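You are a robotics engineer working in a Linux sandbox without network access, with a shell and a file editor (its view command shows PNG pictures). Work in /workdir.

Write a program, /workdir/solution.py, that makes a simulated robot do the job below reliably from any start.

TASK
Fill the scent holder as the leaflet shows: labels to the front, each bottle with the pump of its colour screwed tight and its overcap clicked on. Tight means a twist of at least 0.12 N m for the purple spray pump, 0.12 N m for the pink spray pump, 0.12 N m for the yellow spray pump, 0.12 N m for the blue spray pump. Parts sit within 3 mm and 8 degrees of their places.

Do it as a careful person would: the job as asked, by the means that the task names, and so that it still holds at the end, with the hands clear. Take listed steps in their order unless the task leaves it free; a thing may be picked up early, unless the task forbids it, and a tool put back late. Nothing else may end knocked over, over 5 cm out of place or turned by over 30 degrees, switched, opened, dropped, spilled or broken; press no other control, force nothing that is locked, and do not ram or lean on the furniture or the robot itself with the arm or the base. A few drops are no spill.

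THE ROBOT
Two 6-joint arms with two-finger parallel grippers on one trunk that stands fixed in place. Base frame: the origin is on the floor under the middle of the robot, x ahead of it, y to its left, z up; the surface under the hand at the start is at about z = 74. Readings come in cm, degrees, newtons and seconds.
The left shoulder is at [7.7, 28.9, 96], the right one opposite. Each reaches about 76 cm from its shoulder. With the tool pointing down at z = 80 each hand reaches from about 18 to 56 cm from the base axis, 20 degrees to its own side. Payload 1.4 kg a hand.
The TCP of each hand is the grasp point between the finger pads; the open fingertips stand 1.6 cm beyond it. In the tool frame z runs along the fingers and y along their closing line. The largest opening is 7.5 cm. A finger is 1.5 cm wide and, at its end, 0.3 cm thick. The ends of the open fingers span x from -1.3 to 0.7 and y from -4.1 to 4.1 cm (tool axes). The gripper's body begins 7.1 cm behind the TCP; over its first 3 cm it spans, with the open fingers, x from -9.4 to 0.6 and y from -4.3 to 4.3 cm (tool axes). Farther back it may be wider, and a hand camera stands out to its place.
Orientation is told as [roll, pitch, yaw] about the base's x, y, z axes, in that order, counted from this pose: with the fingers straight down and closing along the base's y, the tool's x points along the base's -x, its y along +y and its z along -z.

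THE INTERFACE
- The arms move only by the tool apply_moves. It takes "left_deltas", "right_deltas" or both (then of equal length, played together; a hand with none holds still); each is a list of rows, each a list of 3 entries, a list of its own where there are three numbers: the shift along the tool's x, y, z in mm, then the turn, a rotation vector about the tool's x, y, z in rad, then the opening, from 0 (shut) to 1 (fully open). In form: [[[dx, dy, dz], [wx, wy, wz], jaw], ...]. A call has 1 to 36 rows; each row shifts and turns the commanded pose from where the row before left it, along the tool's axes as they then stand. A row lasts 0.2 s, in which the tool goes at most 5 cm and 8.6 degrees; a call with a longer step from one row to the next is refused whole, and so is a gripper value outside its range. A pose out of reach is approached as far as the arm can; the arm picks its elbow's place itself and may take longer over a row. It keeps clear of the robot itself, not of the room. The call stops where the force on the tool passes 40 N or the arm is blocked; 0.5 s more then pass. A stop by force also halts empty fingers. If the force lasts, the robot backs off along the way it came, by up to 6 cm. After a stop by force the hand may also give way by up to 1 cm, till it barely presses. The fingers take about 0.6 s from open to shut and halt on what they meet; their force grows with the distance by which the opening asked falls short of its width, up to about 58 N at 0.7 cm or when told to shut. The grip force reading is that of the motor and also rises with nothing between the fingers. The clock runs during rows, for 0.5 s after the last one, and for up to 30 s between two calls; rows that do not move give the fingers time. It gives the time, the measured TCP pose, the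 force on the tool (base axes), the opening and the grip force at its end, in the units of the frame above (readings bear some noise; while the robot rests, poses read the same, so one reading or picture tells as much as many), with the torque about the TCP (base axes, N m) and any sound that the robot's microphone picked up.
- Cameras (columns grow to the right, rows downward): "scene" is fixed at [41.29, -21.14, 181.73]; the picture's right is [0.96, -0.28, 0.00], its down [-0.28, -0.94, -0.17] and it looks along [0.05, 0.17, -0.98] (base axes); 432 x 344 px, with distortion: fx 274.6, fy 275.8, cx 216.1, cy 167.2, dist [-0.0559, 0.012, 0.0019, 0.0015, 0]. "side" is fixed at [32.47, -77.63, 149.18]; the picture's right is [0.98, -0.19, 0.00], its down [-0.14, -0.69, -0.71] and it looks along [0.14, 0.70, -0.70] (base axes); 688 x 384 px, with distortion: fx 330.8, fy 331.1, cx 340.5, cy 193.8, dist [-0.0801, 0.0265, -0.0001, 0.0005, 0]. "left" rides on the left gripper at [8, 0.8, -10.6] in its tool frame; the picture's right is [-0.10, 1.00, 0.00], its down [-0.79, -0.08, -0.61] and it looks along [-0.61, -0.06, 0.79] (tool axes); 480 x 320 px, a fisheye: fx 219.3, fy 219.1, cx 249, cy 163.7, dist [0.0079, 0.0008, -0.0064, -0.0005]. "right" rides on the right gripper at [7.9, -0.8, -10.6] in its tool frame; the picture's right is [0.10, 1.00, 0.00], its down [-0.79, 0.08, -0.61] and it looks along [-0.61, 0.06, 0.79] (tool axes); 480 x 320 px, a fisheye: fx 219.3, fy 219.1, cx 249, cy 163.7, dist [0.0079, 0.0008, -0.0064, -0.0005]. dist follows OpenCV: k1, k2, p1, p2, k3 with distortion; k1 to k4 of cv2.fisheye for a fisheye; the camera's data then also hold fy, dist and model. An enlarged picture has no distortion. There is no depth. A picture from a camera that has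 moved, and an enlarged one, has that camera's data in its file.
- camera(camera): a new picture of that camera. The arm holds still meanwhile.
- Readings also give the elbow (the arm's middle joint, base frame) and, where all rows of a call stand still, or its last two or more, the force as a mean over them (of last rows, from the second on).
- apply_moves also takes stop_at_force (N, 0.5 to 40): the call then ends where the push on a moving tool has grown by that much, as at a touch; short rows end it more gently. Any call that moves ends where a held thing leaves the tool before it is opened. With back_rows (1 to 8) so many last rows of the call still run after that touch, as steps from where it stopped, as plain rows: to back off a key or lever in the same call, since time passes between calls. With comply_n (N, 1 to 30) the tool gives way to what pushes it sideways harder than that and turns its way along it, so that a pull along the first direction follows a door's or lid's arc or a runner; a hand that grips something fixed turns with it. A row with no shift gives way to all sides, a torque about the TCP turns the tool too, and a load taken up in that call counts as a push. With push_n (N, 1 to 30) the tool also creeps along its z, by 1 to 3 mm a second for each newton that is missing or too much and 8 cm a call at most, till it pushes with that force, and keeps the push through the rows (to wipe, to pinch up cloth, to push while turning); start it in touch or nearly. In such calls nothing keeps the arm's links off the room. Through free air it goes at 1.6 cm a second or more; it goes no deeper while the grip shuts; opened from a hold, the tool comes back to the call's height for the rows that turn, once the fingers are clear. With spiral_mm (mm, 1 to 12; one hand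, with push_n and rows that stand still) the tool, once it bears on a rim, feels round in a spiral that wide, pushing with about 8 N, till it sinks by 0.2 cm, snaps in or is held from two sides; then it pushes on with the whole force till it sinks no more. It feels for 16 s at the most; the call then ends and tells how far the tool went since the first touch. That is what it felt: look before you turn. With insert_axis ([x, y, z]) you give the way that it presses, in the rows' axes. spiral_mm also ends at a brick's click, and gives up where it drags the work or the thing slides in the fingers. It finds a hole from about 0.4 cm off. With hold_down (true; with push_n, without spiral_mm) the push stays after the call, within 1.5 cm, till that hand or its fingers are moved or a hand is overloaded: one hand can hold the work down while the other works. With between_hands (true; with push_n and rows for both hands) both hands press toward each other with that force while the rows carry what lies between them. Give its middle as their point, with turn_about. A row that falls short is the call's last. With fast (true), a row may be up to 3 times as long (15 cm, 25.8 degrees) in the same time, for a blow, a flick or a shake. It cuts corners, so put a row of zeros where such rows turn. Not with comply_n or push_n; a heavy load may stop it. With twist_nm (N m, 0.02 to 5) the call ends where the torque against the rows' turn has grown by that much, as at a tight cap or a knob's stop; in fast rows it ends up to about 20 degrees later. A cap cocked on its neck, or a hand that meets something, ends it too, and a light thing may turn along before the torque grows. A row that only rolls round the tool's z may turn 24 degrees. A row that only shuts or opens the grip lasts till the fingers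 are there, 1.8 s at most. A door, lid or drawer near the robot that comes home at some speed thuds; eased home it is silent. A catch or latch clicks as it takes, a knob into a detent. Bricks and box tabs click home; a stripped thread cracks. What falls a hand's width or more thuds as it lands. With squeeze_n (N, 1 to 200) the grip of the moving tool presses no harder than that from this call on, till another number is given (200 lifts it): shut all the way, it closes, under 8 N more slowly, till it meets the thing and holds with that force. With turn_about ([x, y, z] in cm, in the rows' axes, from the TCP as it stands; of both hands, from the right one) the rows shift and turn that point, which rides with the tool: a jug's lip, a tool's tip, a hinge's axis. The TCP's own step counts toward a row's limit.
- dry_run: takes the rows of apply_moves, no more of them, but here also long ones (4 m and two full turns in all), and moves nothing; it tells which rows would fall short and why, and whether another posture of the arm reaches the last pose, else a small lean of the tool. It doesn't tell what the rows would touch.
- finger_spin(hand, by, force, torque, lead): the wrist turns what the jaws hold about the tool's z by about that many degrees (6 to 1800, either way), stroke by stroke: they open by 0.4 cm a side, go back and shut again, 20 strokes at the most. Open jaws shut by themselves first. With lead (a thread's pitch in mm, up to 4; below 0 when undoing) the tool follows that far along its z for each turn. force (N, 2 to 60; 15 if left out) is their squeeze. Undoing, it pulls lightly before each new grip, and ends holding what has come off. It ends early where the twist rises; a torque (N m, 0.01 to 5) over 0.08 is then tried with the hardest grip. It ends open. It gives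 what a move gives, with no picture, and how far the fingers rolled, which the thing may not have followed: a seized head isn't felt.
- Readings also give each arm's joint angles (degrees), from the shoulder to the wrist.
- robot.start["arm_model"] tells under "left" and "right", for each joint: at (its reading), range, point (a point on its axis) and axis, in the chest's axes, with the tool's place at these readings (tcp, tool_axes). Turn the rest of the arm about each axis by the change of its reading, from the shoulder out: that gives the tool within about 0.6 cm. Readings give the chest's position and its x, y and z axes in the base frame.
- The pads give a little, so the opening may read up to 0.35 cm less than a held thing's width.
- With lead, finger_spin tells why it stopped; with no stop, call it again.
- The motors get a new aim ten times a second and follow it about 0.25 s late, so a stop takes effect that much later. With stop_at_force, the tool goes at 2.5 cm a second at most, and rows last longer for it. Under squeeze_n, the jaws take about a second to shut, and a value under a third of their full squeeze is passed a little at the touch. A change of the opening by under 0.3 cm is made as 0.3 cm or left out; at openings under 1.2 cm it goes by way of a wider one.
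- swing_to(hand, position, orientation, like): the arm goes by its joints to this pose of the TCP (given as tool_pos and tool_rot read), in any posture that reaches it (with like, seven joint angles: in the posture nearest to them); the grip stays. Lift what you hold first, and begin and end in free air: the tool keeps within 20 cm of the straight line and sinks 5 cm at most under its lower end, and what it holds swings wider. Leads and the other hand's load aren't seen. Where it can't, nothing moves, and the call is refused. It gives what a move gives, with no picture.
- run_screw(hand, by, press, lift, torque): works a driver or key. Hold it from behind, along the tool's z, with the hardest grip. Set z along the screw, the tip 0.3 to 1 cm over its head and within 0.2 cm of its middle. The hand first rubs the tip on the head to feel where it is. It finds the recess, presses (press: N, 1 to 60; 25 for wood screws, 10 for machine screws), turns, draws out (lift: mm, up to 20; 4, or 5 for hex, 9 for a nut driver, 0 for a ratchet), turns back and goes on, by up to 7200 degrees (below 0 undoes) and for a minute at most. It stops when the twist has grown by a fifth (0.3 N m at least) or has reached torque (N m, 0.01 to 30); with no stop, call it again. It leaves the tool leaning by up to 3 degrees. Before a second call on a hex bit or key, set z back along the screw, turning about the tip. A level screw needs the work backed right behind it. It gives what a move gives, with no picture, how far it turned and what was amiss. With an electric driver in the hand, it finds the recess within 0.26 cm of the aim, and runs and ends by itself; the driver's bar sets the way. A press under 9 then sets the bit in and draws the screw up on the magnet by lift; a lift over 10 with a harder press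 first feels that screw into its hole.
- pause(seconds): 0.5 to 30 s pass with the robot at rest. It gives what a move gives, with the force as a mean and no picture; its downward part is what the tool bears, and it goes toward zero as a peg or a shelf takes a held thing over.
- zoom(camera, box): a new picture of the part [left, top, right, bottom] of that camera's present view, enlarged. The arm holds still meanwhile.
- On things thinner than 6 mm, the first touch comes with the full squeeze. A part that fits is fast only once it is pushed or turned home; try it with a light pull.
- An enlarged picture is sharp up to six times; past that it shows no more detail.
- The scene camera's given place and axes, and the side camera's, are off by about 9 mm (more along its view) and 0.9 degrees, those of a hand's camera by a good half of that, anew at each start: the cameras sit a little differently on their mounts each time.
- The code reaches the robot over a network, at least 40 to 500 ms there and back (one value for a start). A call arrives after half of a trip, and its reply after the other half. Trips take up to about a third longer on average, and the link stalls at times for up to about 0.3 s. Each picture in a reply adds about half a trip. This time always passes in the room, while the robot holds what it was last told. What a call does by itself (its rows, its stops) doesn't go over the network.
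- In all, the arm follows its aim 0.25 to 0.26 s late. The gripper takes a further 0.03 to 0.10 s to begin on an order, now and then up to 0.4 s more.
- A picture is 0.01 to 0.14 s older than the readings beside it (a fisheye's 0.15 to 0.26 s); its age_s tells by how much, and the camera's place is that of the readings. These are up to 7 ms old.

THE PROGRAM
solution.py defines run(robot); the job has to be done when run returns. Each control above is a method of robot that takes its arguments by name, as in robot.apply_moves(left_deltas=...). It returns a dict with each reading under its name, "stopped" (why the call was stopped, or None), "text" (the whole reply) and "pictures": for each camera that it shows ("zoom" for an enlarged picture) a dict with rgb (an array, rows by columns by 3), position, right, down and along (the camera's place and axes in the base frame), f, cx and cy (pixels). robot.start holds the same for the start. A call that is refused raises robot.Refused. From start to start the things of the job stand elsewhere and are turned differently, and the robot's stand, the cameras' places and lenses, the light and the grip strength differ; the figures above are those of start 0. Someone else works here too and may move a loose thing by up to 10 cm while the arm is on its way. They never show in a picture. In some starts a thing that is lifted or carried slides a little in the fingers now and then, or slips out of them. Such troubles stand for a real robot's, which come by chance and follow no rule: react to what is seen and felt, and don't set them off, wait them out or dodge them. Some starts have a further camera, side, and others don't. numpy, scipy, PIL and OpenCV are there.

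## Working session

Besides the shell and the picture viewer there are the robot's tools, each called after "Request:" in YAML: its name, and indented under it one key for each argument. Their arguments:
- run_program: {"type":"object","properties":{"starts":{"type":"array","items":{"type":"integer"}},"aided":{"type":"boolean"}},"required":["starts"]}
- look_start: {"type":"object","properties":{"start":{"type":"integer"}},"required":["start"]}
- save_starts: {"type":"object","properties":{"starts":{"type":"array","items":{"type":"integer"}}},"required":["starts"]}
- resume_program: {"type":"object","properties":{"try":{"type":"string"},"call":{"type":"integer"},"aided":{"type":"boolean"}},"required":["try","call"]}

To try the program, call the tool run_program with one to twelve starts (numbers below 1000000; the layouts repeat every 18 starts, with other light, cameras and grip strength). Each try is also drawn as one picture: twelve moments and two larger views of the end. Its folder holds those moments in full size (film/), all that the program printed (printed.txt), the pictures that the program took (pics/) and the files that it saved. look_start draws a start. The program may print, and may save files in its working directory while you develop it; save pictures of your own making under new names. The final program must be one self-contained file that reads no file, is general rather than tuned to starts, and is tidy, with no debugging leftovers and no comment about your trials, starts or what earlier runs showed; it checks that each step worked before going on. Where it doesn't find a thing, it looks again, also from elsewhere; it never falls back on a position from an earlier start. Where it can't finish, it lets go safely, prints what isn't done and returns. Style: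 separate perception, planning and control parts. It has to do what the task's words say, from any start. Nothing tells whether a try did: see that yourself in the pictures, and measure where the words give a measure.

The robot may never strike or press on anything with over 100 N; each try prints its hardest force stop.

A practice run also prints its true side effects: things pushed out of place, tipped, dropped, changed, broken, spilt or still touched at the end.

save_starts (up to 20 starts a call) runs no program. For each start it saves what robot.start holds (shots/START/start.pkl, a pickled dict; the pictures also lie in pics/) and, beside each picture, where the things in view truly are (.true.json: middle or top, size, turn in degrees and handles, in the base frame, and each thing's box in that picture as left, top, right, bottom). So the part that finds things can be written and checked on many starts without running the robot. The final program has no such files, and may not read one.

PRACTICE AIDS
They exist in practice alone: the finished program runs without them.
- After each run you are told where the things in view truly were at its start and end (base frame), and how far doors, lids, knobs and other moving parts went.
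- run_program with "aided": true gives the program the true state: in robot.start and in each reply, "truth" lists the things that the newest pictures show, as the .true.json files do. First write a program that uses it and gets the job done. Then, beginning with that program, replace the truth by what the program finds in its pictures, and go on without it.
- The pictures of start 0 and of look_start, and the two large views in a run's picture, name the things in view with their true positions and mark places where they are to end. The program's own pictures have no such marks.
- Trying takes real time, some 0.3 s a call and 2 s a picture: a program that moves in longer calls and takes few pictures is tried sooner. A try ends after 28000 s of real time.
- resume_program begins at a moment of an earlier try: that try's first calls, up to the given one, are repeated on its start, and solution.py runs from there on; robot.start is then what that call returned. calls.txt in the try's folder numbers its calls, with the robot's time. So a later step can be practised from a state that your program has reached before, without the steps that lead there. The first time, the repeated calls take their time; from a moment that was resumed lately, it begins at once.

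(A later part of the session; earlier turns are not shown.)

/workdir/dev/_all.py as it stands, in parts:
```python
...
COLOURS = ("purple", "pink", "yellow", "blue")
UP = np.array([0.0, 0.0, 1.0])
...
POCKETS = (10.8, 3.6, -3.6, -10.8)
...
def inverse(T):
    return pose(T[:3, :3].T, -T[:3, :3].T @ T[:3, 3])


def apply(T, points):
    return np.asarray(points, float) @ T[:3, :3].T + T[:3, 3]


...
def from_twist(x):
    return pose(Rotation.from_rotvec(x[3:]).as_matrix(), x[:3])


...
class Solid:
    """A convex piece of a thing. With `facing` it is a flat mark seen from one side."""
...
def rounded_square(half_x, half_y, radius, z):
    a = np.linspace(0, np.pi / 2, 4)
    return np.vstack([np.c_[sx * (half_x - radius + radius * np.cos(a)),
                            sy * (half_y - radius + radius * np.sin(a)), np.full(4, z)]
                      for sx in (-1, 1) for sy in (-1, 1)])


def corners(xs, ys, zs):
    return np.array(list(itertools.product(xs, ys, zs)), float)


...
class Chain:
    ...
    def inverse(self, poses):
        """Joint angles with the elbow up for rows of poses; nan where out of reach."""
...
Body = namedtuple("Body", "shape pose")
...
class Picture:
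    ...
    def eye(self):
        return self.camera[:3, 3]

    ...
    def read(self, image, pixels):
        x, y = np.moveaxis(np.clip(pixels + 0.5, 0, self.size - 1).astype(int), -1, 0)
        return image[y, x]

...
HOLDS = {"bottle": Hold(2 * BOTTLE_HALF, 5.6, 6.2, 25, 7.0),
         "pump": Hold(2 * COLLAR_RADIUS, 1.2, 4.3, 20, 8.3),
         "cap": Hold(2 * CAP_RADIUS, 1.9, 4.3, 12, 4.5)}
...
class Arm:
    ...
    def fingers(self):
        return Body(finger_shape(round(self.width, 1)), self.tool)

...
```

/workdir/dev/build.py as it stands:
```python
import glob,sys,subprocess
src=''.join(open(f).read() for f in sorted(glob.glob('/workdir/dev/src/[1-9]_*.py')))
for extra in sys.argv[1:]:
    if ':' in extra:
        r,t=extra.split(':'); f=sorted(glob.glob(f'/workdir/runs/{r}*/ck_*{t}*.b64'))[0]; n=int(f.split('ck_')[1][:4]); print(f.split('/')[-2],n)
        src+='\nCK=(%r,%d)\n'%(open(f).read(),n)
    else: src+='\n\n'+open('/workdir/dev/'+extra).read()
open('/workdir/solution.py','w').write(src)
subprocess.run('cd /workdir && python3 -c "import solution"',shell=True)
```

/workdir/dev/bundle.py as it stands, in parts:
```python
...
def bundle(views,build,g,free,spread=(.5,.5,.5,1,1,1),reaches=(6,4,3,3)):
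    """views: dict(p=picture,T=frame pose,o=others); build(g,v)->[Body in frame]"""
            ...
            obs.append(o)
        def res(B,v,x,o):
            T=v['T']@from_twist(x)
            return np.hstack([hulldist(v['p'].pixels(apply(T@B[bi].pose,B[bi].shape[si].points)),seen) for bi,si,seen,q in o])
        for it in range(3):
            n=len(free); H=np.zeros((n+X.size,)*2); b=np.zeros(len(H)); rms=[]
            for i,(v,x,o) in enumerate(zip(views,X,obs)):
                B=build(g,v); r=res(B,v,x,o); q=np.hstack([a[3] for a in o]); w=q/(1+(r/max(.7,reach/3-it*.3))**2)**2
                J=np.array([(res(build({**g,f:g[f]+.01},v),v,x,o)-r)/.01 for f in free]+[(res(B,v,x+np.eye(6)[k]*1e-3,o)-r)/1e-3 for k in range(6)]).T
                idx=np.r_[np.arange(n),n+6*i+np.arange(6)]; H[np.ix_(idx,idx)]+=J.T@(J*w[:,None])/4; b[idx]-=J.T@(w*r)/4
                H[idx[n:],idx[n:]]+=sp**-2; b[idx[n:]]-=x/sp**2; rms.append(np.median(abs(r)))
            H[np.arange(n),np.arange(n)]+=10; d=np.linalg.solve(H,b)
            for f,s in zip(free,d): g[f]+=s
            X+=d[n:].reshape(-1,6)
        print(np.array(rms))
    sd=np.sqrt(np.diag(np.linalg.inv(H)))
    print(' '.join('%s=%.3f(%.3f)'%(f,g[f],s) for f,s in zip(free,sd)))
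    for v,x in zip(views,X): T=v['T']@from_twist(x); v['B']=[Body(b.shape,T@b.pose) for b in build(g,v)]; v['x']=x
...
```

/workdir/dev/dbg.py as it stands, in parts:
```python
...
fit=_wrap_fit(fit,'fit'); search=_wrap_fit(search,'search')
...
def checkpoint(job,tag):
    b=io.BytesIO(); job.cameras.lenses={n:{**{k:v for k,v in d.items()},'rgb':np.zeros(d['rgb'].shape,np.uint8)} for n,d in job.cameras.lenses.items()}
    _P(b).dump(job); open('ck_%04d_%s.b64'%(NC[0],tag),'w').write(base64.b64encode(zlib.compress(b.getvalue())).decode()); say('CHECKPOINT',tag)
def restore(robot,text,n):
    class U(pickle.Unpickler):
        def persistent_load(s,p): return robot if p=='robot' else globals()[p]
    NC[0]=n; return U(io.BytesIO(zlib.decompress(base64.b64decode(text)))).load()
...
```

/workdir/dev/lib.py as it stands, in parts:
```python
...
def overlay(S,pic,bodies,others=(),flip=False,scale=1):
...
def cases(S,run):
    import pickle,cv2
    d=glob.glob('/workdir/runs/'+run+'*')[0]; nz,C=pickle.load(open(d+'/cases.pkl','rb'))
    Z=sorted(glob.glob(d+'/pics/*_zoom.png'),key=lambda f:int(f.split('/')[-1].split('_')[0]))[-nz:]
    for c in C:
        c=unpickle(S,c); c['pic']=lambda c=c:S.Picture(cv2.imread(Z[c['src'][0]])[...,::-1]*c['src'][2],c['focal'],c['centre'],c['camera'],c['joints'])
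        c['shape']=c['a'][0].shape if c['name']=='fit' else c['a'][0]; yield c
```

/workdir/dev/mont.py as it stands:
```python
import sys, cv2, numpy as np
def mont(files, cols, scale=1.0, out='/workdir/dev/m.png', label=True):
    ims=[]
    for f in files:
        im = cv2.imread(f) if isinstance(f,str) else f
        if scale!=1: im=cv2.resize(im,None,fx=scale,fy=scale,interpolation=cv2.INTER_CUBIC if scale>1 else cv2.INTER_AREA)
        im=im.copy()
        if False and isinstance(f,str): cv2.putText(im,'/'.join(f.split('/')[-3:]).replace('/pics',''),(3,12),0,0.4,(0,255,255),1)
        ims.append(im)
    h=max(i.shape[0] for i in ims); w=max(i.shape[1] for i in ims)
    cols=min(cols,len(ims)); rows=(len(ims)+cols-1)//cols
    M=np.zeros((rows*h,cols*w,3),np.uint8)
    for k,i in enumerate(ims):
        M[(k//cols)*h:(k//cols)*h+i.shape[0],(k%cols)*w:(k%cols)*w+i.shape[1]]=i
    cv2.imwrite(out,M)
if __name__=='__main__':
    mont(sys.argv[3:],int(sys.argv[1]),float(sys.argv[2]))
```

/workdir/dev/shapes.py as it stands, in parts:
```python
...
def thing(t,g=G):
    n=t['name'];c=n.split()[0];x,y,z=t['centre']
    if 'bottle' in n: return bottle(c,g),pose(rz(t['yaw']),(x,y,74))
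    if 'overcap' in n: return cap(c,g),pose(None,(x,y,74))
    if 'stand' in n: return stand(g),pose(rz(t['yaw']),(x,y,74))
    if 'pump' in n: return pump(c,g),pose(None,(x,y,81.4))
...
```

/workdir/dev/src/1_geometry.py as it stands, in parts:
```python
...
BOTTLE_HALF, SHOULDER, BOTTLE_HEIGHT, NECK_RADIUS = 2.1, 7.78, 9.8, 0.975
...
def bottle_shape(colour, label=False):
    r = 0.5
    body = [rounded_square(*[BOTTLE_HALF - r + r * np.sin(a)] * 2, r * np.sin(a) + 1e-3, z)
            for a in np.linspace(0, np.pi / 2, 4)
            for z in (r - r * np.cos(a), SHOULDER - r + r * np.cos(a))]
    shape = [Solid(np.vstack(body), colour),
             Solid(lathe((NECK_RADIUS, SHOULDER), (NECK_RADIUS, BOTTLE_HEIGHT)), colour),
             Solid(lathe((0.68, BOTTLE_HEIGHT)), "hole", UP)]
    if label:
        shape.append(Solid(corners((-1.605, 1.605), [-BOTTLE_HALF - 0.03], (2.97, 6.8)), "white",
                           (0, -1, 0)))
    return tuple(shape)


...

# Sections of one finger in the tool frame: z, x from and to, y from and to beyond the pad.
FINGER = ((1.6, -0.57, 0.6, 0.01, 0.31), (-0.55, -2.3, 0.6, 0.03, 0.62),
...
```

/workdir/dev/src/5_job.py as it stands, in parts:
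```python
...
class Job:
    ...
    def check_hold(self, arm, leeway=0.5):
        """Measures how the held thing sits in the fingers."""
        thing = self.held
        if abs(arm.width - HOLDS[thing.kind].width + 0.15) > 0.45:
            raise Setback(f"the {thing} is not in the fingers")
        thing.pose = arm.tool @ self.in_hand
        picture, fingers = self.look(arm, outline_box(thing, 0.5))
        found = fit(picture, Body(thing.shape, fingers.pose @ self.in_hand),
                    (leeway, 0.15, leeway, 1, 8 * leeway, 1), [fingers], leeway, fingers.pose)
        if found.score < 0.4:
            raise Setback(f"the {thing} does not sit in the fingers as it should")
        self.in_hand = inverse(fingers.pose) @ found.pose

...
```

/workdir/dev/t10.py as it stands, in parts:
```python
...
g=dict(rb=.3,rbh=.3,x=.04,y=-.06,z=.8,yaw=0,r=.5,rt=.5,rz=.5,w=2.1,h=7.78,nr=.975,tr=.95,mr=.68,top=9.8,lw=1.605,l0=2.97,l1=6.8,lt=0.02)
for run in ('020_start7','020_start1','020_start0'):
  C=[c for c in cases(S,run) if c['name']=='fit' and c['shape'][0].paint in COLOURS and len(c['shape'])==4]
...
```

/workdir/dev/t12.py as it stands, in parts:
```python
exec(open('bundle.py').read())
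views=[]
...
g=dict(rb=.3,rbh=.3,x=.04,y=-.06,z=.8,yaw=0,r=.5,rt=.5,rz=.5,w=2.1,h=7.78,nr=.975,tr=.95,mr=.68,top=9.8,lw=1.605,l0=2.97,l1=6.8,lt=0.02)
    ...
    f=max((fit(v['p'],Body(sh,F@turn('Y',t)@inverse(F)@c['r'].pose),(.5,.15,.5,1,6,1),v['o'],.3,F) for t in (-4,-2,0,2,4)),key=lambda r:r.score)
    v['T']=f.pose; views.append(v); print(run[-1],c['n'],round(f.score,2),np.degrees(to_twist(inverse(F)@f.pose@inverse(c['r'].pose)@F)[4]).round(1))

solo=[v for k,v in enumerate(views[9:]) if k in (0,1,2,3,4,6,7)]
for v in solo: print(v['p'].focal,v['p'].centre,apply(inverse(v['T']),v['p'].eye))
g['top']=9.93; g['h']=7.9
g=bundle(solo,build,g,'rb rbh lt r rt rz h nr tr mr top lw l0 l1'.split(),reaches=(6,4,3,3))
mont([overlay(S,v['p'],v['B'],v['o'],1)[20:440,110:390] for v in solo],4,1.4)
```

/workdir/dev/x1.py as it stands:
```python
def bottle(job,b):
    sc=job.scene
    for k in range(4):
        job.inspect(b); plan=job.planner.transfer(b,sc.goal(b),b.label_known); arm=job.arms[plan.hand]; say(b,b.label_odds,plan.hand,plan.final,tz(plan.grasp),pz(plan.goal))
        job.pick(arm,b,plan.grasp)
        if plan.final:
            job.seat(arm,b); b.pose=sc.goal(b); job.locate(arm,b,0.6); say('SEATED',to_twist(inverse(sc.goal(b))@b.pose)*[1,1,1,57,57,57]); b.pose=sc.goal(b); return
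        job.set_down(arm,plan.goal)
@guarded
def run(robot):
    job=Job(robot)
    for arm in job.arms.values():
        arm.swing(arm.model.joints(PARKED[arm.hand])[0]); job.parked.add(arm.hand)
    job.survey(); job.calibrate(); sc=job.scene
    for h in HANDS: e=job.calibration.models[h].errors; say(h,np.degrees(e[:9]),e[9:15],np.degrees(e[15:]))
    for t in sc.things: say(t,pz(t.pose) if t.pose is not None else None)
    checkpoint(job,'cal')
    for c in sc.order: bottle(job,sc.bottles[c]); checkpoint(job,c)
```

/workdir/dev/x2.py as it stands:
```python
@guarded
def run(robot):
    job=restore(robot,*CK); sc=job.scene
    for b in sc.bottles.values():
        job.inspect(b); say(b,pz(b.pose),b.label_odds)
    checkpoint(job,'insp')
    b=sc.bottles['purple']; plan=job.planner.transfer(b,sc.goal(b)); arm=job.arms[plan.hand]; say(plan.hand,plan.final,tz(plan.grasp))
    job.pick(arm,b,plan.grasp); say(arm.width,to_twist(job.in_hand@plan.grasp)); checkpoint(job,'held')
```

View /workdir/dev/m.png

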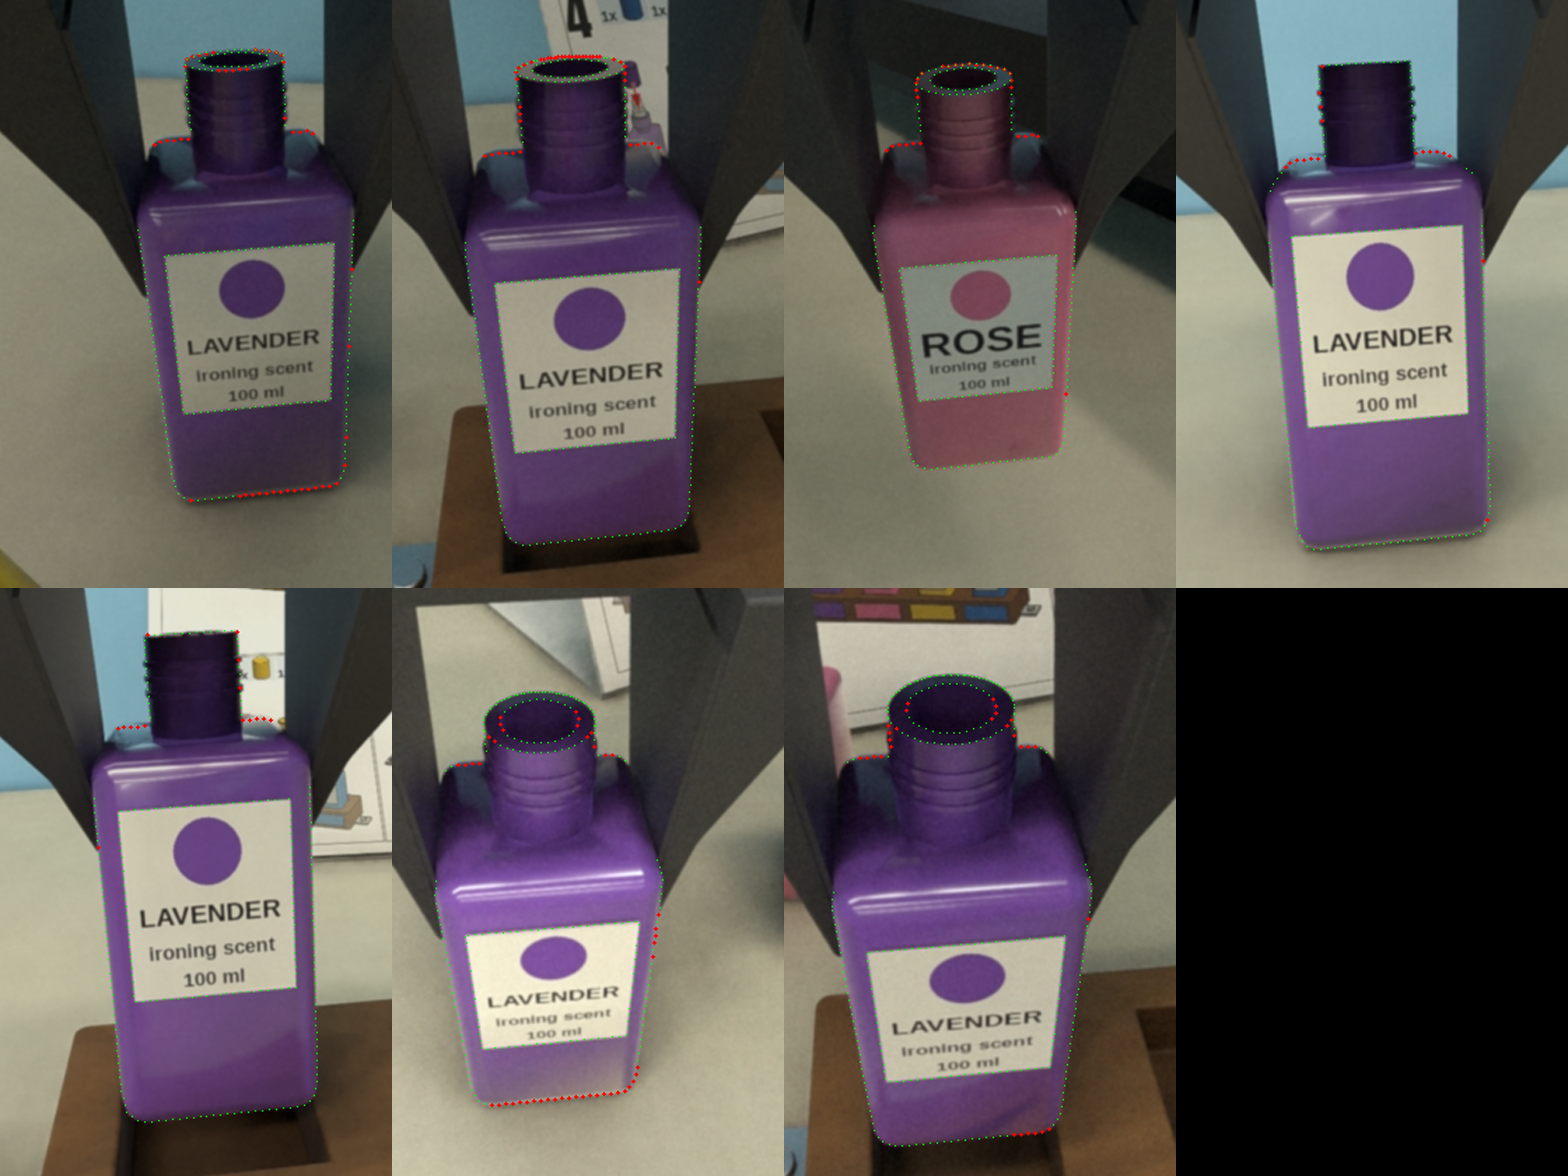

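```bash
cd /workdir/dev; python3 - <<'E'
s=open('t12.py').read()
s=s[:s.index("mont([overlay")]+'''
for v in solo: v['T']=v['B'][0].pose
V=views[:9]+solo
for v in V: v['f0']=v['p'].focal
b0=build
def build(g,v):
    v['p'].focal=v['f0']*(1+g['foc']/10)*np.array([1,1+g['asp']/10]); B=b0(g,v)
    if 'solo' not in v:
        hs=[Solid(np.vstack([rounded_square(g['hx']-d,g['hy']-d,g['hr'],z) for d,z in ((g['c0'],0),(0,0.15),(0,g['H']-.15),(g['c1'],g['H']))]),'wood')]
        hs+=[Solid(corners((-g['px'],g['px']),(y-g['py'],y+g['py']),[g['H']]),'hole',UP) for y in POCKETS]
        hs+=[Solid(corners([-g['hx']-g['pt']],(y-g['pw'],y+g['pw']),(g['p0'],g['p1'])),c,(-1,0,0)) for y,c in zip(POCKETS,COLOURS)]
        B[1]=Body(hs,B[1].pose)
    return B
g.update(foc=0,asp=0,hx=3.6,hy=14.6,hr=.42,H=2.95,px=2.22,py=2.22,pw=2.9,p0=.475,p1=2.48,pt=0.0,c0=0.07,c1=.02)
F='rb rbh lt x y z yaw r rt rz w h nr tr mr top lw l0 l1 hx H px py pw p0 p1'.split()
bundle(V,build,g,F,reaches=(4,3,3))
bundle(V,build,g,F+['asp','foc'],reaches=(4,3,3))
'''
s=s.replace("print(run[-1],c['n'],round","(run[-1],c['n'],round").replace("for v in solo: print","for v in []: print")
open('t13.py','w').write(s)
s=open('bundle.py').read().replace("                idx=np.r_[","                build(g,v); idx=np.r_[").replace("J=np.array([(res(build({**g,f:g[f]+.01},v),v,x,o)-r)/.01 for f in free]+[(res(B,v","J=np.array([(res(build({**g,f:g[f]+.01},v),v,x,o)-r)/.01 for f in free]+[(res(build(g,v) if k==0 else B,v")
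open('bundle.py','w').write(s)
E
python3 - < t13.py
```

```text
[0.463 0.188 0.287 0.318 0.177 0.623 0.348]
[0.315 0.163 0.219 0.218 0.133 0.21  0.163]
[0.291 0.162 0.212 0.206 0.129 0.169 0.146]
[0.295 0.157 0.21  0.211 0.133 0.167 0.148]
rb=0.569(0.100) rbh=0.394(0.066) lt=-0.033(0.028) r=0.550(0.045) rt=0.330(0.110) rz=0.494(0.125) h=7.829(0.086) nr=0.974(0.008) tr=0.979(0.011) mr=0.691(0.012) top=9.980(0.050) lw=1.609(0.008) l0=2.940(0.042) l1=6.840(0.046)
[0.152 0.147 0.168 0.194 0.162 0.334 0.135 0.141 0.164 0.352 0.169 0.223 0.184 0.125 0.199 0.158]
[0.155 0.139 0.158 0.203 0.153 0.259 0.132 0.123 0.148 0.303 0.179 0.208 0.194 0.139 0.175 0.145]
[0.167 0.143 0.145 0.221 0.151 0.242 0.138 0.122 0.152 0.305 0.189 0.214 0.21  0.137 0.189 0.14 ]
rb=0.561(0.084) rbh=0.403(0.070) lt=0.022(0.011) x=0.033(0.014) y=-0.060(0.009) z=0.753(0.044) yaw=-0.014(0.015) r=0.494(0.034) rt=0.310(0.065) rz=0.508(0.080) w=2.093(0.008) h=7.776(0.051) nr=0.968(0.006) tr=0.982(0.009) mr=0.693(0.011) top=9.992(0.043) lw=1.602(0.004) l0=3.010(0.042) l1=6.892(0.043) hx=3.609(0.008) H=2.945(0.012) px=2.207(0.007) py=2.228(0.006) pw=2.904(0.007) p0=0.469(0.008) p1=2.478(0.011)
[0.151 0.147 0.169 0.191 0.161 0.333 0.135 0.14  0.164 0.352 0.168 0.222 0.184 0.125 0.198 0.158]
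[0.154 0.138 0.158 0.201 0.157 0.258 0.138 0.123 0.147 0.304 0.179 0.208 0.193 0.141 0.179 0.145]
[0.167 0.144 0.141 0.222 0.161 0.244 0.134 0.122 0.149 0.3   0.189 0.22  0.212 0.137 0.18  0.145]
rb=0.559(0.083) rbh=0.402(0.070) lt=0.022(0.011) x=0.033(0.015) y=-0.060(0.009) z=0.757(0.046) yaw=-0.014(0.015) r=0.494(0.034) rt=0.314(0.069) rz=0.512(0.081) w=2.093(0.008) h=7.780(0.055) nr=0.968(0.006) tr=0.982(0.009) mr=0.693(0.011) top=9.995(0.049) lw=1.602(0.004) l0=3.010(0.042) l1=6.893(0.046) hx=3.608(0.008) H=2.948(0.017) px=2.207(0.007) py=2.229(0.006) pw=2.904(0.007) p0=0.469(0.009) p1=2.480(0.015) asp=-0.006(0.029) foc=0.009(0.036)
```

```bash
cd /workdir/dev; python3 - <<'E'
s=open('t13.py').read()
s=s[:s.index("bundle(V,build,g,F,")]+'''
g=bundle(V,build,g,F,reaches=(4,3,3))
mont([cv2.resize(overlay(S,v['p'],v['B'],[*v['o'],*v['B']],1)[20:330,130:380],None,fx=1.5,fy=1.5) for v in V[:9]],5,1)
for v in V: v['T']=v['T']@from_twist(v['x'])
bundle(V[:9],build,g,[f for f in F if f not in ('z','rb','rbh')],reaches=(3,3,3))
'''
open('t14.py','w').write(s)
E
python3 - < t14.py | tail -4
```

```text
[0.137 0.158 0.155 0.157 0.152 0.261 0.14  0.11  0.144]
[0.146 0.16  0.139 0.163 0.159 0.256 0.149 0.097 0.147]
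[0.122 0.169 0.154 0.138 0.136 0.2   0.153 0.105 0.133]
lt=0.016(0.013) x=0.030(0.015) y=-0.057(0.009) yaw=-0.015(0.014) r=0.505(0.041) rt=0.364(0.059) rz=0.625(0.085) w=2.101(0.010) h=7.792(0.030) nr=0.968(0.009) tr=0.972(0.012) mr=0.685(0.012) top=9.855(0.019) lw=1.608(0.006) l0=3.019(0.016) l1=6.833(0.018) hx=3.611(0.008) H=2.943(0.011) px=2.210(0.007) py=2.228(0.006) pw=2.904(0.007) p0=0.468(0.008) p1=2.473(0.011)
```

View /workdir/dev/m.png

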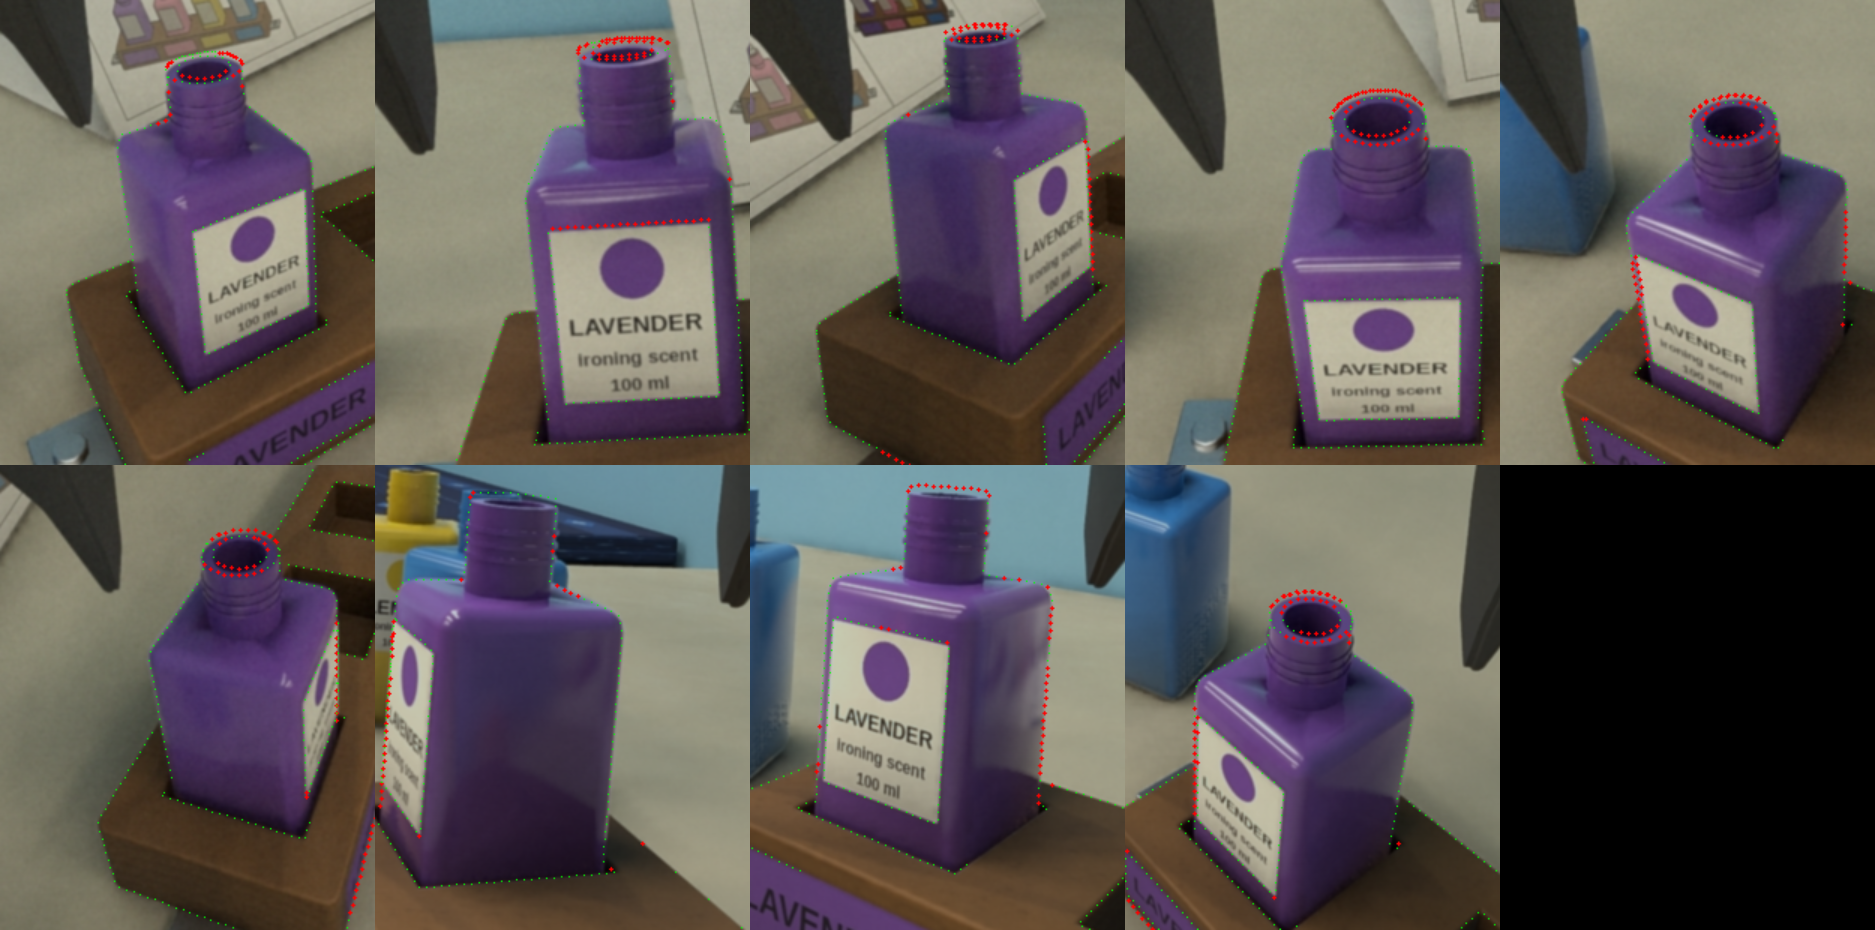

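```bash
cd /workdir/dev; cat > t15.py <<'E'
s=open('t10.py').read(); exec(s[:s.index("for run in (")])
def build2(g,v):
    B=build(g,v)[0]; return [Body([Solid(s.points*[1-g['sx']/10,1-g['sy']/10,1],s.paint,s.facing) for s in B.shape],B.pose)]
g.update(rb=.5,rbh=.45,sx=0,sy=0,l0=2.98,l1=6.8)
for run in ('020_start7','020_start1','020_start0'):
  for c in cases(S,run):
    if c['shape'][0].paint in COLOURS and len(c['shape'])==4 and c['r'].pose is not None:
        pic=c['pic'](); e=apply(inverse(c['r'].pose),pic.eye)
        if e[1]>-8 or abs(e[0])>4 or np.linalg.norm(e-[0,0,5])>19: continue
        v=dict(p=pic,o=c['a'][2 if c['name']=='fit' else 3],solo=c['shape'][0].paint,T=c['r'].pose)
        print(run[-1],c['n'],c['name'],e.round(0),end=' ')
        import io,contextlib
        o=io.StringIO()
        with contextlib.redirect_stdout(o): bundle([v],build2,{**g,'sx':.1},['sx'],reaches=(8,5,3,3),spread=(1,1,1,3,3,3))
        print(o.getvalue().split('\n')[-3:-1],v['x'][:3].round(2))
E
python3 - < t15.py
```

```text
7 63 search [ -1. -12.  15.] ['[0.232]', 'sx=0.062(0.051)'] [ 0.01 -0.04  0.02]
7 73 search [ -0. -12.  12.] ['[0.245]', 'sx=0.034(0.044)'] [-0.01 -0.06  0.  ]
7 75 fit [ -1. -12.  12.] ['[0.312]', 'sx=0.250(0.043)'] [ 0.02 -0.14  0.19]
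7 77 fit [ -1. -12.  12.] ['[0.28]', 'sx=0.302(0.038)'] [ 0.   -0.14  0.23]
7 80 fit [ -1. -12.  13.] ['[0.2]', 'sx=0.202(0.040)'] [-0.01 -0.11  0.19]
7 114 search [ -1. -11.  17.] ['[0.194]', 'sx=0.031(0.062)'] [-0.02 -0.01  0.03]
7 117 search [ -1. -11.  13.] ['[0.243]', 'sx=0.025(0.052)'] [-0.01  0.    0.01]
7 119 fit [ -1. -12.  13.] ['[0.22]', 'sx=0.287(0.052)'] [-0.04 -0.14  0.26]
7 121 fit [ -1. -12.  14.] ['[0.215]', 'sx=0.275(0.044)'] [-0.02 -0.14  0.25]
7 125 fit [ -1. -12.  13.] ['[0.093]', 'sx=0.279(0.030)'] [-0.02 -0.15  0.27]
1 62 search [ -0. -14.  12.] ['[0.209]', 'sx=0.039(0.043)'] [-0.   -0.    0.01]
1 70 search [ -0. -14.  10.] ['[0.269]', 'sx=0.005(0.046)'] [-0.01  0.03  0.01]
1 80 fit [ -0. -14.  10.] ['[0.315]', 'sx=0.247(0.040)'] [-0.02 -0.39  0.03]
1 82 fit [ -0. -14.  10.] ['[0.23]', 'sx=0.265(0.035)'] [-0.01 -0.09  0.15]
1 85 fit [ -0. -14.  10.] ['[0.14]', 'sx=0.239(0.037)'] [-0.   -0.11  0.18]
1 153 search [ -0. -13.  17.] ['[0.203]', 'sx=0.010(0.026)'] [-0.   -0.03  0.01]
0 62 search [ -0. -10.  19.] ['[0.268]', 'sx=0.094(0.056)'] [ 0.02 -0.03  0.05]
0 66 search [ -0. -10.  16.] ['[0.255]', 'sx=0.027(0.046)'] [ 0.01 -0.02  0.02]
0 68 fit [ -1. -10.  16.] ['[0.232]', 'sx=0.207(0.044)'] [-0.02 -0.14  0.17]
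0 70 fit [ -1. -10.  16.] ['[0.313]', 'sx=0.250(0.047)'] [-0.03 -0.03  0.06]
0 73 fit [ -1. -10.  16.] ['[0.157]', 'sx=0.220(0.034)'] [-0.01 -0.12  0.27]
0 291 search [  0. -15.   9.] ['[0.318]', 'sx=0.008(0.046)'] [0.01 0.03 0.01]
0 299 search [ -1. -15.   6.] ['[0.225]', 'sx=-0.004(0.052)'] [0.   0.04 0.01]
0 302 fit [ -1. -14.   6.] ['[0.234]', 'sx=0.229(0.049)'] [0.02 0.02 0.04]
0 304 fit [ -1. -15.   6.] ['[0.248]', 'sx=0.222(0.047)'] [0.07 0.01 0.05]
0 308 fit [ -1. -14.   6.] ['[0.226]', 'sx=0.191(0.040)'] [ 0.06 -0.02  0.03]
0 344 search [ -1. -14.  13.] ['[0.181]', 'sx=-0.013(0.022)'] [-0.01 -0.03 -0.01]
```

```bash
cd /workdir/dev; python3 - <<'E'
p='src/1_geometry.py'; s=open(p).read()
s=s.replace("[-BOTTLE_HALF - 0.03], (2.97, 6.8))","[-BOTTLE_HALF - 0.02], (2.98, 6.8))")
s=s.replace("# Sections of one finger",'''def squeezed(shape, direction, ratio):
    """The shape as it gives way between the fingers."""
    squeeze = np.eye(3) - (1 - ratio) * np.outer(direction, direction)
    return tuple(Solid(solid.points @ squeeze, solid.paint, solid.facing) for solid in shape)


# Sections of one finger''')
open(p,'w').write(s)
p='src/5_job.py'; s=open(p).read()
s=s.replace("""        found = fit(picture, Body(thing.shape, fingers.pose @ self.in_hand),
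""","""        shape = squeezed(thing.shape, self.in_hand[1, :3],
                         min(1, (arm.width + 0.03) / HOLDS[thing.kind].width))
        found = fit(picture, Body(shape, fingers.pose @ self.in_hand),
""")
open(p,'w').write(s)
s=open('x1.py').read()
open('x2.py','w').write(s[:s.index('@guarded')]+'''@guarded
def run(robot):
    job=restore(robot,*CK); sc=job.scene
    for c in sc.order: bottle(job,sc.bottles[c]); checkpoint(job,c)
''')
E
python3 build.py dbg.py x1.py
```

```text
(no output)
```

Request:
run_program:
  starts: [7,1]

```text
start 7: the program ran to its end; ended at 446 s after 263 calls; force stops 0; side effects: scent yellow is still touched; picture: runs/021_start7/film.png
truly, at the start (base frame, cm): purple scent bottle middle [62.0, 29.2, 78.9], turned -67.0 degrees; pink scent bottle middle [33.8, 14.1, 78.9], turned 148.0 degrees; yellow scent bottle middle [51.4, 29.1, 78.9], turned -20.0 degrees; blue scent bottle middle [51.7, 21.2, 78.9], turned 110.0 degrees; purple spray pump middle [52.8, -36.0, 80.0], turned -97.0 degrees; purple overcap middle [33.9, -17.8, 75.5], turned -65.0 degrees; pink spray pump middle [54.1, -24.9, 80.0], turned -97.0 degrees; pink overcap middle [38.9, -35.9, 75.5], turned -63.0 degrees; yellow spray pump middle [52.1, -41.6, 80.0], turned -97.0 degrees; yellow overcap middle [38.3, -23.9, 75.5], turned -83.0 degrees; blue spray pump middle [53.4, -30.5, 80.0], turned -97.0 degrees; blue overcap middle [43.4, -41.7, 75.5], turned -103.0 degrees; pump stand middle [53.1, -33.3, 77.7], turned -97.0 degrees
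truly, at the end (base frame, cm): purple scent bottle middle [48.1, 9.7, 79.7], turned -90.0 degrees; pink scent bottle middle [48.0, 2.6, 79.7], turned -90.0 degrees; yellow scent bottle middle [47.7, -4.5, 81.8], turned -90.0 degrees; blue scent bottle middle [51.7, 21.2, 78.9], turned 110.0 degrees; purple spray pump middle [52.8, -36.0, 80.0], turned -97.0 degrees; purple overcap middle [33.9, -17.8, 75.5], turned -65.0 degrees; pink spray pump middle [54.1, -24.9, 80.0], turned -97.0 degrees; pink overcap middle [38.9, -35.9, 75.5], turned -63.0 degrees; yellow spray pump middle [52.1, -41.6, 80.0], turned -97.0 degrees; yellow overcap middle [38.3, -23.9, 75.5], turned -83.0 degrees; blue spray pump middle [53.4, -30.5, 80.0], turned -97.0 degrees; blue overcap middle [43.4, -41.7, 75.5], turned -103.0 degrees; pump stand middle [53.1, -33.3, 77.7], turned -97.0 degrees; leaflet middle [79.2, -9.4, 87.3], turned -73.0 degrees
                                                                                                 ~^^^^^^^^^^^^^
  File "solution.py", line 1534, in seat
    self.feed(arm, goal, (0, 0, 0), depth - 0.15)
    ~~~~~~~~~^^^^^^^^^^^^^^^^^^^^^^^^^^^^^^^^^^^^
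  File "solution.py", line 1522, in feed
    raise Setback(f"the {self.held} does not go in")
<run_path>.Setback: the yellow bottle does not go in

start 1: the program ran to its end; ended at 554 s after 275 calls; force stops 0; side effects: none; picture: runs/021_start1/film.png
truly, at the start (base frame, cm): purple scent bottle middle [66.8, 29.3, 78.9], turned -93.0 degrees; pink scent bottle middle [40.2, 13.3, 78.9], turned -84.0 degrees; yellow scent bottle middle [40.2, 26.4, 78.9], turned -107.0 degrees; blue scent bottle middle [47.2, 16.7, 78.9], turned -72.0 degrees; purple spray pump middle [57.4, -42.5, 80.0], turned -71.0 degrees; purple overcap middle [39.3, -38.2, 75.5], turned -68.0 degrees; pink spray pump middle [53.8, -31.9, 80.0], turned -71.0 degrees; pink overcap middle [34.2, -41.7, 75.5], turned -66.0 degrees; yellow spray pump middle [59.2, -47.8, 80.0], turned -71.0 degrees; yellow overcap middle [43.5, -31.0, 75.5], turned 150.0 degrees; blue spray pump middle [55.6, -37.2, 80.0], turned -71.0 degrees; blue overcap middle [41.7, -44.2, 75.5], turned -90.0 degrees; pump stand middle [56.5, -39.8, 77.7], turned -71.0 degrees
truly, at the end (base frame, cm): purple scent bottle middle [47.9, 4.8, 79.7], turned -90.0 degrees; pink scent bottle middle [48.1, -2.3, 79.7], turned -90.0 degrees; yellow scent bottle middle [48.1, -9.6, 79.7], turned -90.0 degrees; blue scent bottle middle [47.9, -16.7, 79.7], turned -89.0 degrees; purple spray pump middle [57.4, -42.5, 80.0], turned -71.0 degrees; purple overcap middle [39.3, -38.2, 75.5], turned -68.0 degrees; pink spray pump middle [53.8, -31.9, 80.0], turned -71.0 degrees; pink overcap middle [34.2, -41.7, 75.5], turned -66.0 degrees; yellow spray pump middle [59.2, -47.8, 80.0], turned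 -71.0 degrees; yellow overcap middle [43.5, -31.0, 75.5], turned 150.0 degrees; blue spray pump middle [55.6, -37.2, 80.0], turned -71.0 degrees; blue overcap middle [41.7, -44.2, 75.5], turned -90.0 degrees; pump stand middle [56.5, -39.8, 77.7], turned -71.0 degrees; leaflet middle [80.4, -14.6, 87.3], turned -94.0 degrees
```

```bash
cd /workdir/runs; for s in 7 1; do echo == $s; grep -E "feed|SEATED|bottle \[|STOP|TEXT|fit [pyb]" 021_start$s/log.txt | cut -c1-110; done
```

```text
== 7
[60 108s] purple bottle [ 4.31  0.    0.   -0.22] left True xyz [-0.  -0.4  6.4] head 90 lean 25 xyz [48.67  9
[69 121s]     fit purple 0.83 xyz [62.62 28.89 73.67] yaw -68.5 lean 0.3
[71 124s]     fit purple 0.88 xyz [62.3  28.64 80.4 ] yaw -68.4 lean 1.6
[74 132s]     fit purple 0.89 xyz [48.46  9.4  78.48] yaw -90.4 lean 0.4
[87 152s] feed 0 0 [-0.07  0.08 -1.78] [-2.9  0.6  4.6]
[98 170s] feed 0 0 [-0.16  0.01 -0.05] [ 1.6 -0.9  2.2]
[101 174s] SEATED [-0.09  0.01 -0.03 -0.3   0.13 -0.  ]
[107 187s] pink bottle [ 3.45 -8.   -4.59  0.  ] left True xyz [-0.  -0.3  6.4] head 90 lean 20 xyz [48.64  2.
[118 204s]     fit pink 0.82 xyz [34.4  13.74 74.1 ] yaw 147.4 lean 0.7
[120 207s]     fit pink 0.88 xyz [34.16 13.81 81.33] yaw 147.0 lean 0.9
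[124 219s]     fit pink 0.92 xyz [48.35  2.66 78.08] yaw -90.0 lean 0.9
[135 236s] feed 0 0 [ 0.08 -0.07 -1.71] [-0.8  0.   3.8]
[145 252s] feed 0 0 [-0.03 -0.04 -0.04] [-2.2  1.2 -0.8]
[148 256s] SEATED [-0.22  0.08  0.09 -0.24  0.02  0.09]
[152 264s] yellow bottle [ 5.6   0.    0.   -6.22] left True xyz [-0.  -0.4  6.4] head 90 lean 30 xyz [48.62 -
[168 288s]     fit yellow 0.72 xyz [52.03 29.14 73.88] yaw -20.7 lean 0.7
[170 291s]     fit yellow 0.88 xyz [51.79 29.26 80.43] yaw -20.3 lean 1.4
[174 302s]     fit yellow 0.89 xyz [48.67 -4.79 77.89] yaw -90.1 lean 0.8
[179 309s] feed 0 0 [-0.15  0.03 -1.75] [0.7 0.6 4.3]
[183 316s] feed 0 0 [-0.06  0.09 -1.8 ] [-5.   4.7 -0.8]
[192 330s] feed 0.13 0 [-0.21  0.04 -1.75] [-2.7  1.9  3.2]
[198 340s] feed -0.13 0 [-0.06 -0.01 -1.71] [1.  0.5 2.5]
[204 350s] feed 0 0.10 [-0.29  0.01 -1.65] [-1.1  0.1  3.4]
[211 361s] feed 0 -0.10 [-0.14  0.15 -1.66] [ 0.2 -1.1  4. ]
[220 376s] feed 0.25 0 [-0.48  0.04 -1.72] [-1.3  0.3  6.6]
[231 394s] feed -0.25 0 [-0.06  0.18 -1.68] [-3.3  2.5  3.6]
[242 412s] feed 0.13 0.13 [-0.28 -0.1  -1.61] [-4.4  4.6 -0.5]
[248 422s] feed -0.13 -0.13 [ 0.01  0.25 -1.73] [2.2 0.2 4.2]
[259 440s] feed 0.13 -0.13 [-0.21  0.06 -1.72] [-5.2  4.1  3.2]
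[263 446s] feed -0.13 0.13 [ 0.13 -0.15 -2.02] [-1.3  1.2  4.9]
    job.seat(arm,b); b.pose=sc.goal(b); job.locate(arm,b,0.6); say('SEATED',to_twist(inverse(sc.goal(b))@b.pos
    self.feed(arm, goal, (0, 0, 0), depth - 0.15)
  File "solution.py", line 1522, in feed
== 1
[59 116s] purple bottle [5.6 0.  0.  0. ] left True xyz [-0.  -0.6  6.3] head 90 lean 40 xyz [48.62  5.12 74.8
[82 154s]     fit purple 0.93 xyz [67.08 29.99 73.67] yaw -92.3 lean 0.2
[84 157s]     fit purple 0.92 xyz [65.97 30.01 79.6 ] yaw -92.2 lean 2.3
[87 164s]     fit purple 0.92 xyz [48.23  5.44 78.4 ] yaw -90.1 lean 0.7
[99 184s] feed 0 0 [-0.15 -0.03 -1.75] [-1.1  0.3  4.5]
[110 203s] feed 0 0 [-0.12  0.15 -1.76] [-2.3  1.2  4.3]
[114 210s] feed 0.13 0 [-0.29  0.25 -2.  ] [-2.5  1.4  2.4]
[124 227s] feed -0.13 0 [ 0.06  0.01 -0.02] [-1.6  1.7 -0.4]
[127 231s] SEATED [-0.18 -0.12 -0.06 -0.09  0.26  0.13]
[129 236s] pink bottle [ 5.04  0.    0.   -1.67] right True xyz [ 0.4 -0.   6.4] head 180 lean 30 xyz [48.65 -
[153 291s]     fit pink 0.84 xyz [40.94 13.74 73.9 ] yaw -83.8 lean 1.5
[155 294s]     fit pink 0.88 xyz [40.14 12.93 78.51] yaw -83.7 lean 2.7
[158 302s]     fit pink 0.84 xyz [48.84 -2.24 78.39] yaw -89.7 lean 1.9
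[165 313s] feed 0 0 [-0.04 -0.03 -1.8 ] [ 0.5 -1.1  3.7]
[176 332s] feed 0 0 [-0.21 -0.11 -0.05] [3.2 1.3 2.6]
[179 336s] SEATED [-0.13  0.11  0.01 -0.03  0.57 -0.09]
[183 354s] yellow bottle [5.6 0.  0.  0. ] right True xyz [ 0.7 -0.   6.2] head 180 lean 50 xyz [48.68 -9.28 7
[203 400s]     fit yellow 0.92 xyz [40.85 26.62 73.65] yaw -107.5 lean 0.8
[205 404s]     fit yellow 0.98 xyz [40.44 25.83 78.78] yaw -107.5 lean 2.9
[208 414s]     fit yellow 0.96 xyz [49.72 -8.93 78.45] yaw -89.5 lean 2.1
[214 423s] feed 0 0 [ 0.06 -0.18 -1.89] [-0.6 -0.9  3.1]
[225 442s] feed 0 0 [-0.09 -0.11 -0.09] [ 1.1 -1.8  3.5]
[228 447s] SEATED [-0.2   0.03 -0.07  0.16  0.3   0.12]
[234 470s] blue bottle [3.65 0.   0.   0.  ] right True xyz [-0.  -0.6  6.2] head 90 lean 45 xyz [ 48.71 -16.4
[248 504s]     fit blue 0.96 xyz [47.91 16.96 73.74] yaw -72.4 lean 0.8
[250 507s]     fit blue 0.99 xyz [47.44 16.4  79.4 ] yaw -72.4 lean 2.8
[253 517s]     fit blue 0.95 xyz [ 48.83 -16.29  78.53] yaw -90.0 lean 0.6
[259 527s] feed 0 0 [-0.23  0.05 -1.78] [-4.9  1.2  7.6]
[272 550s] feed 0 0 [-0.02  0.07 -0.07] [-0.8  1.1 -0.8]
[275 554s] SEATED [ 0.17 -0.18 -0.21 -0.26 -0.28  0.39]
```

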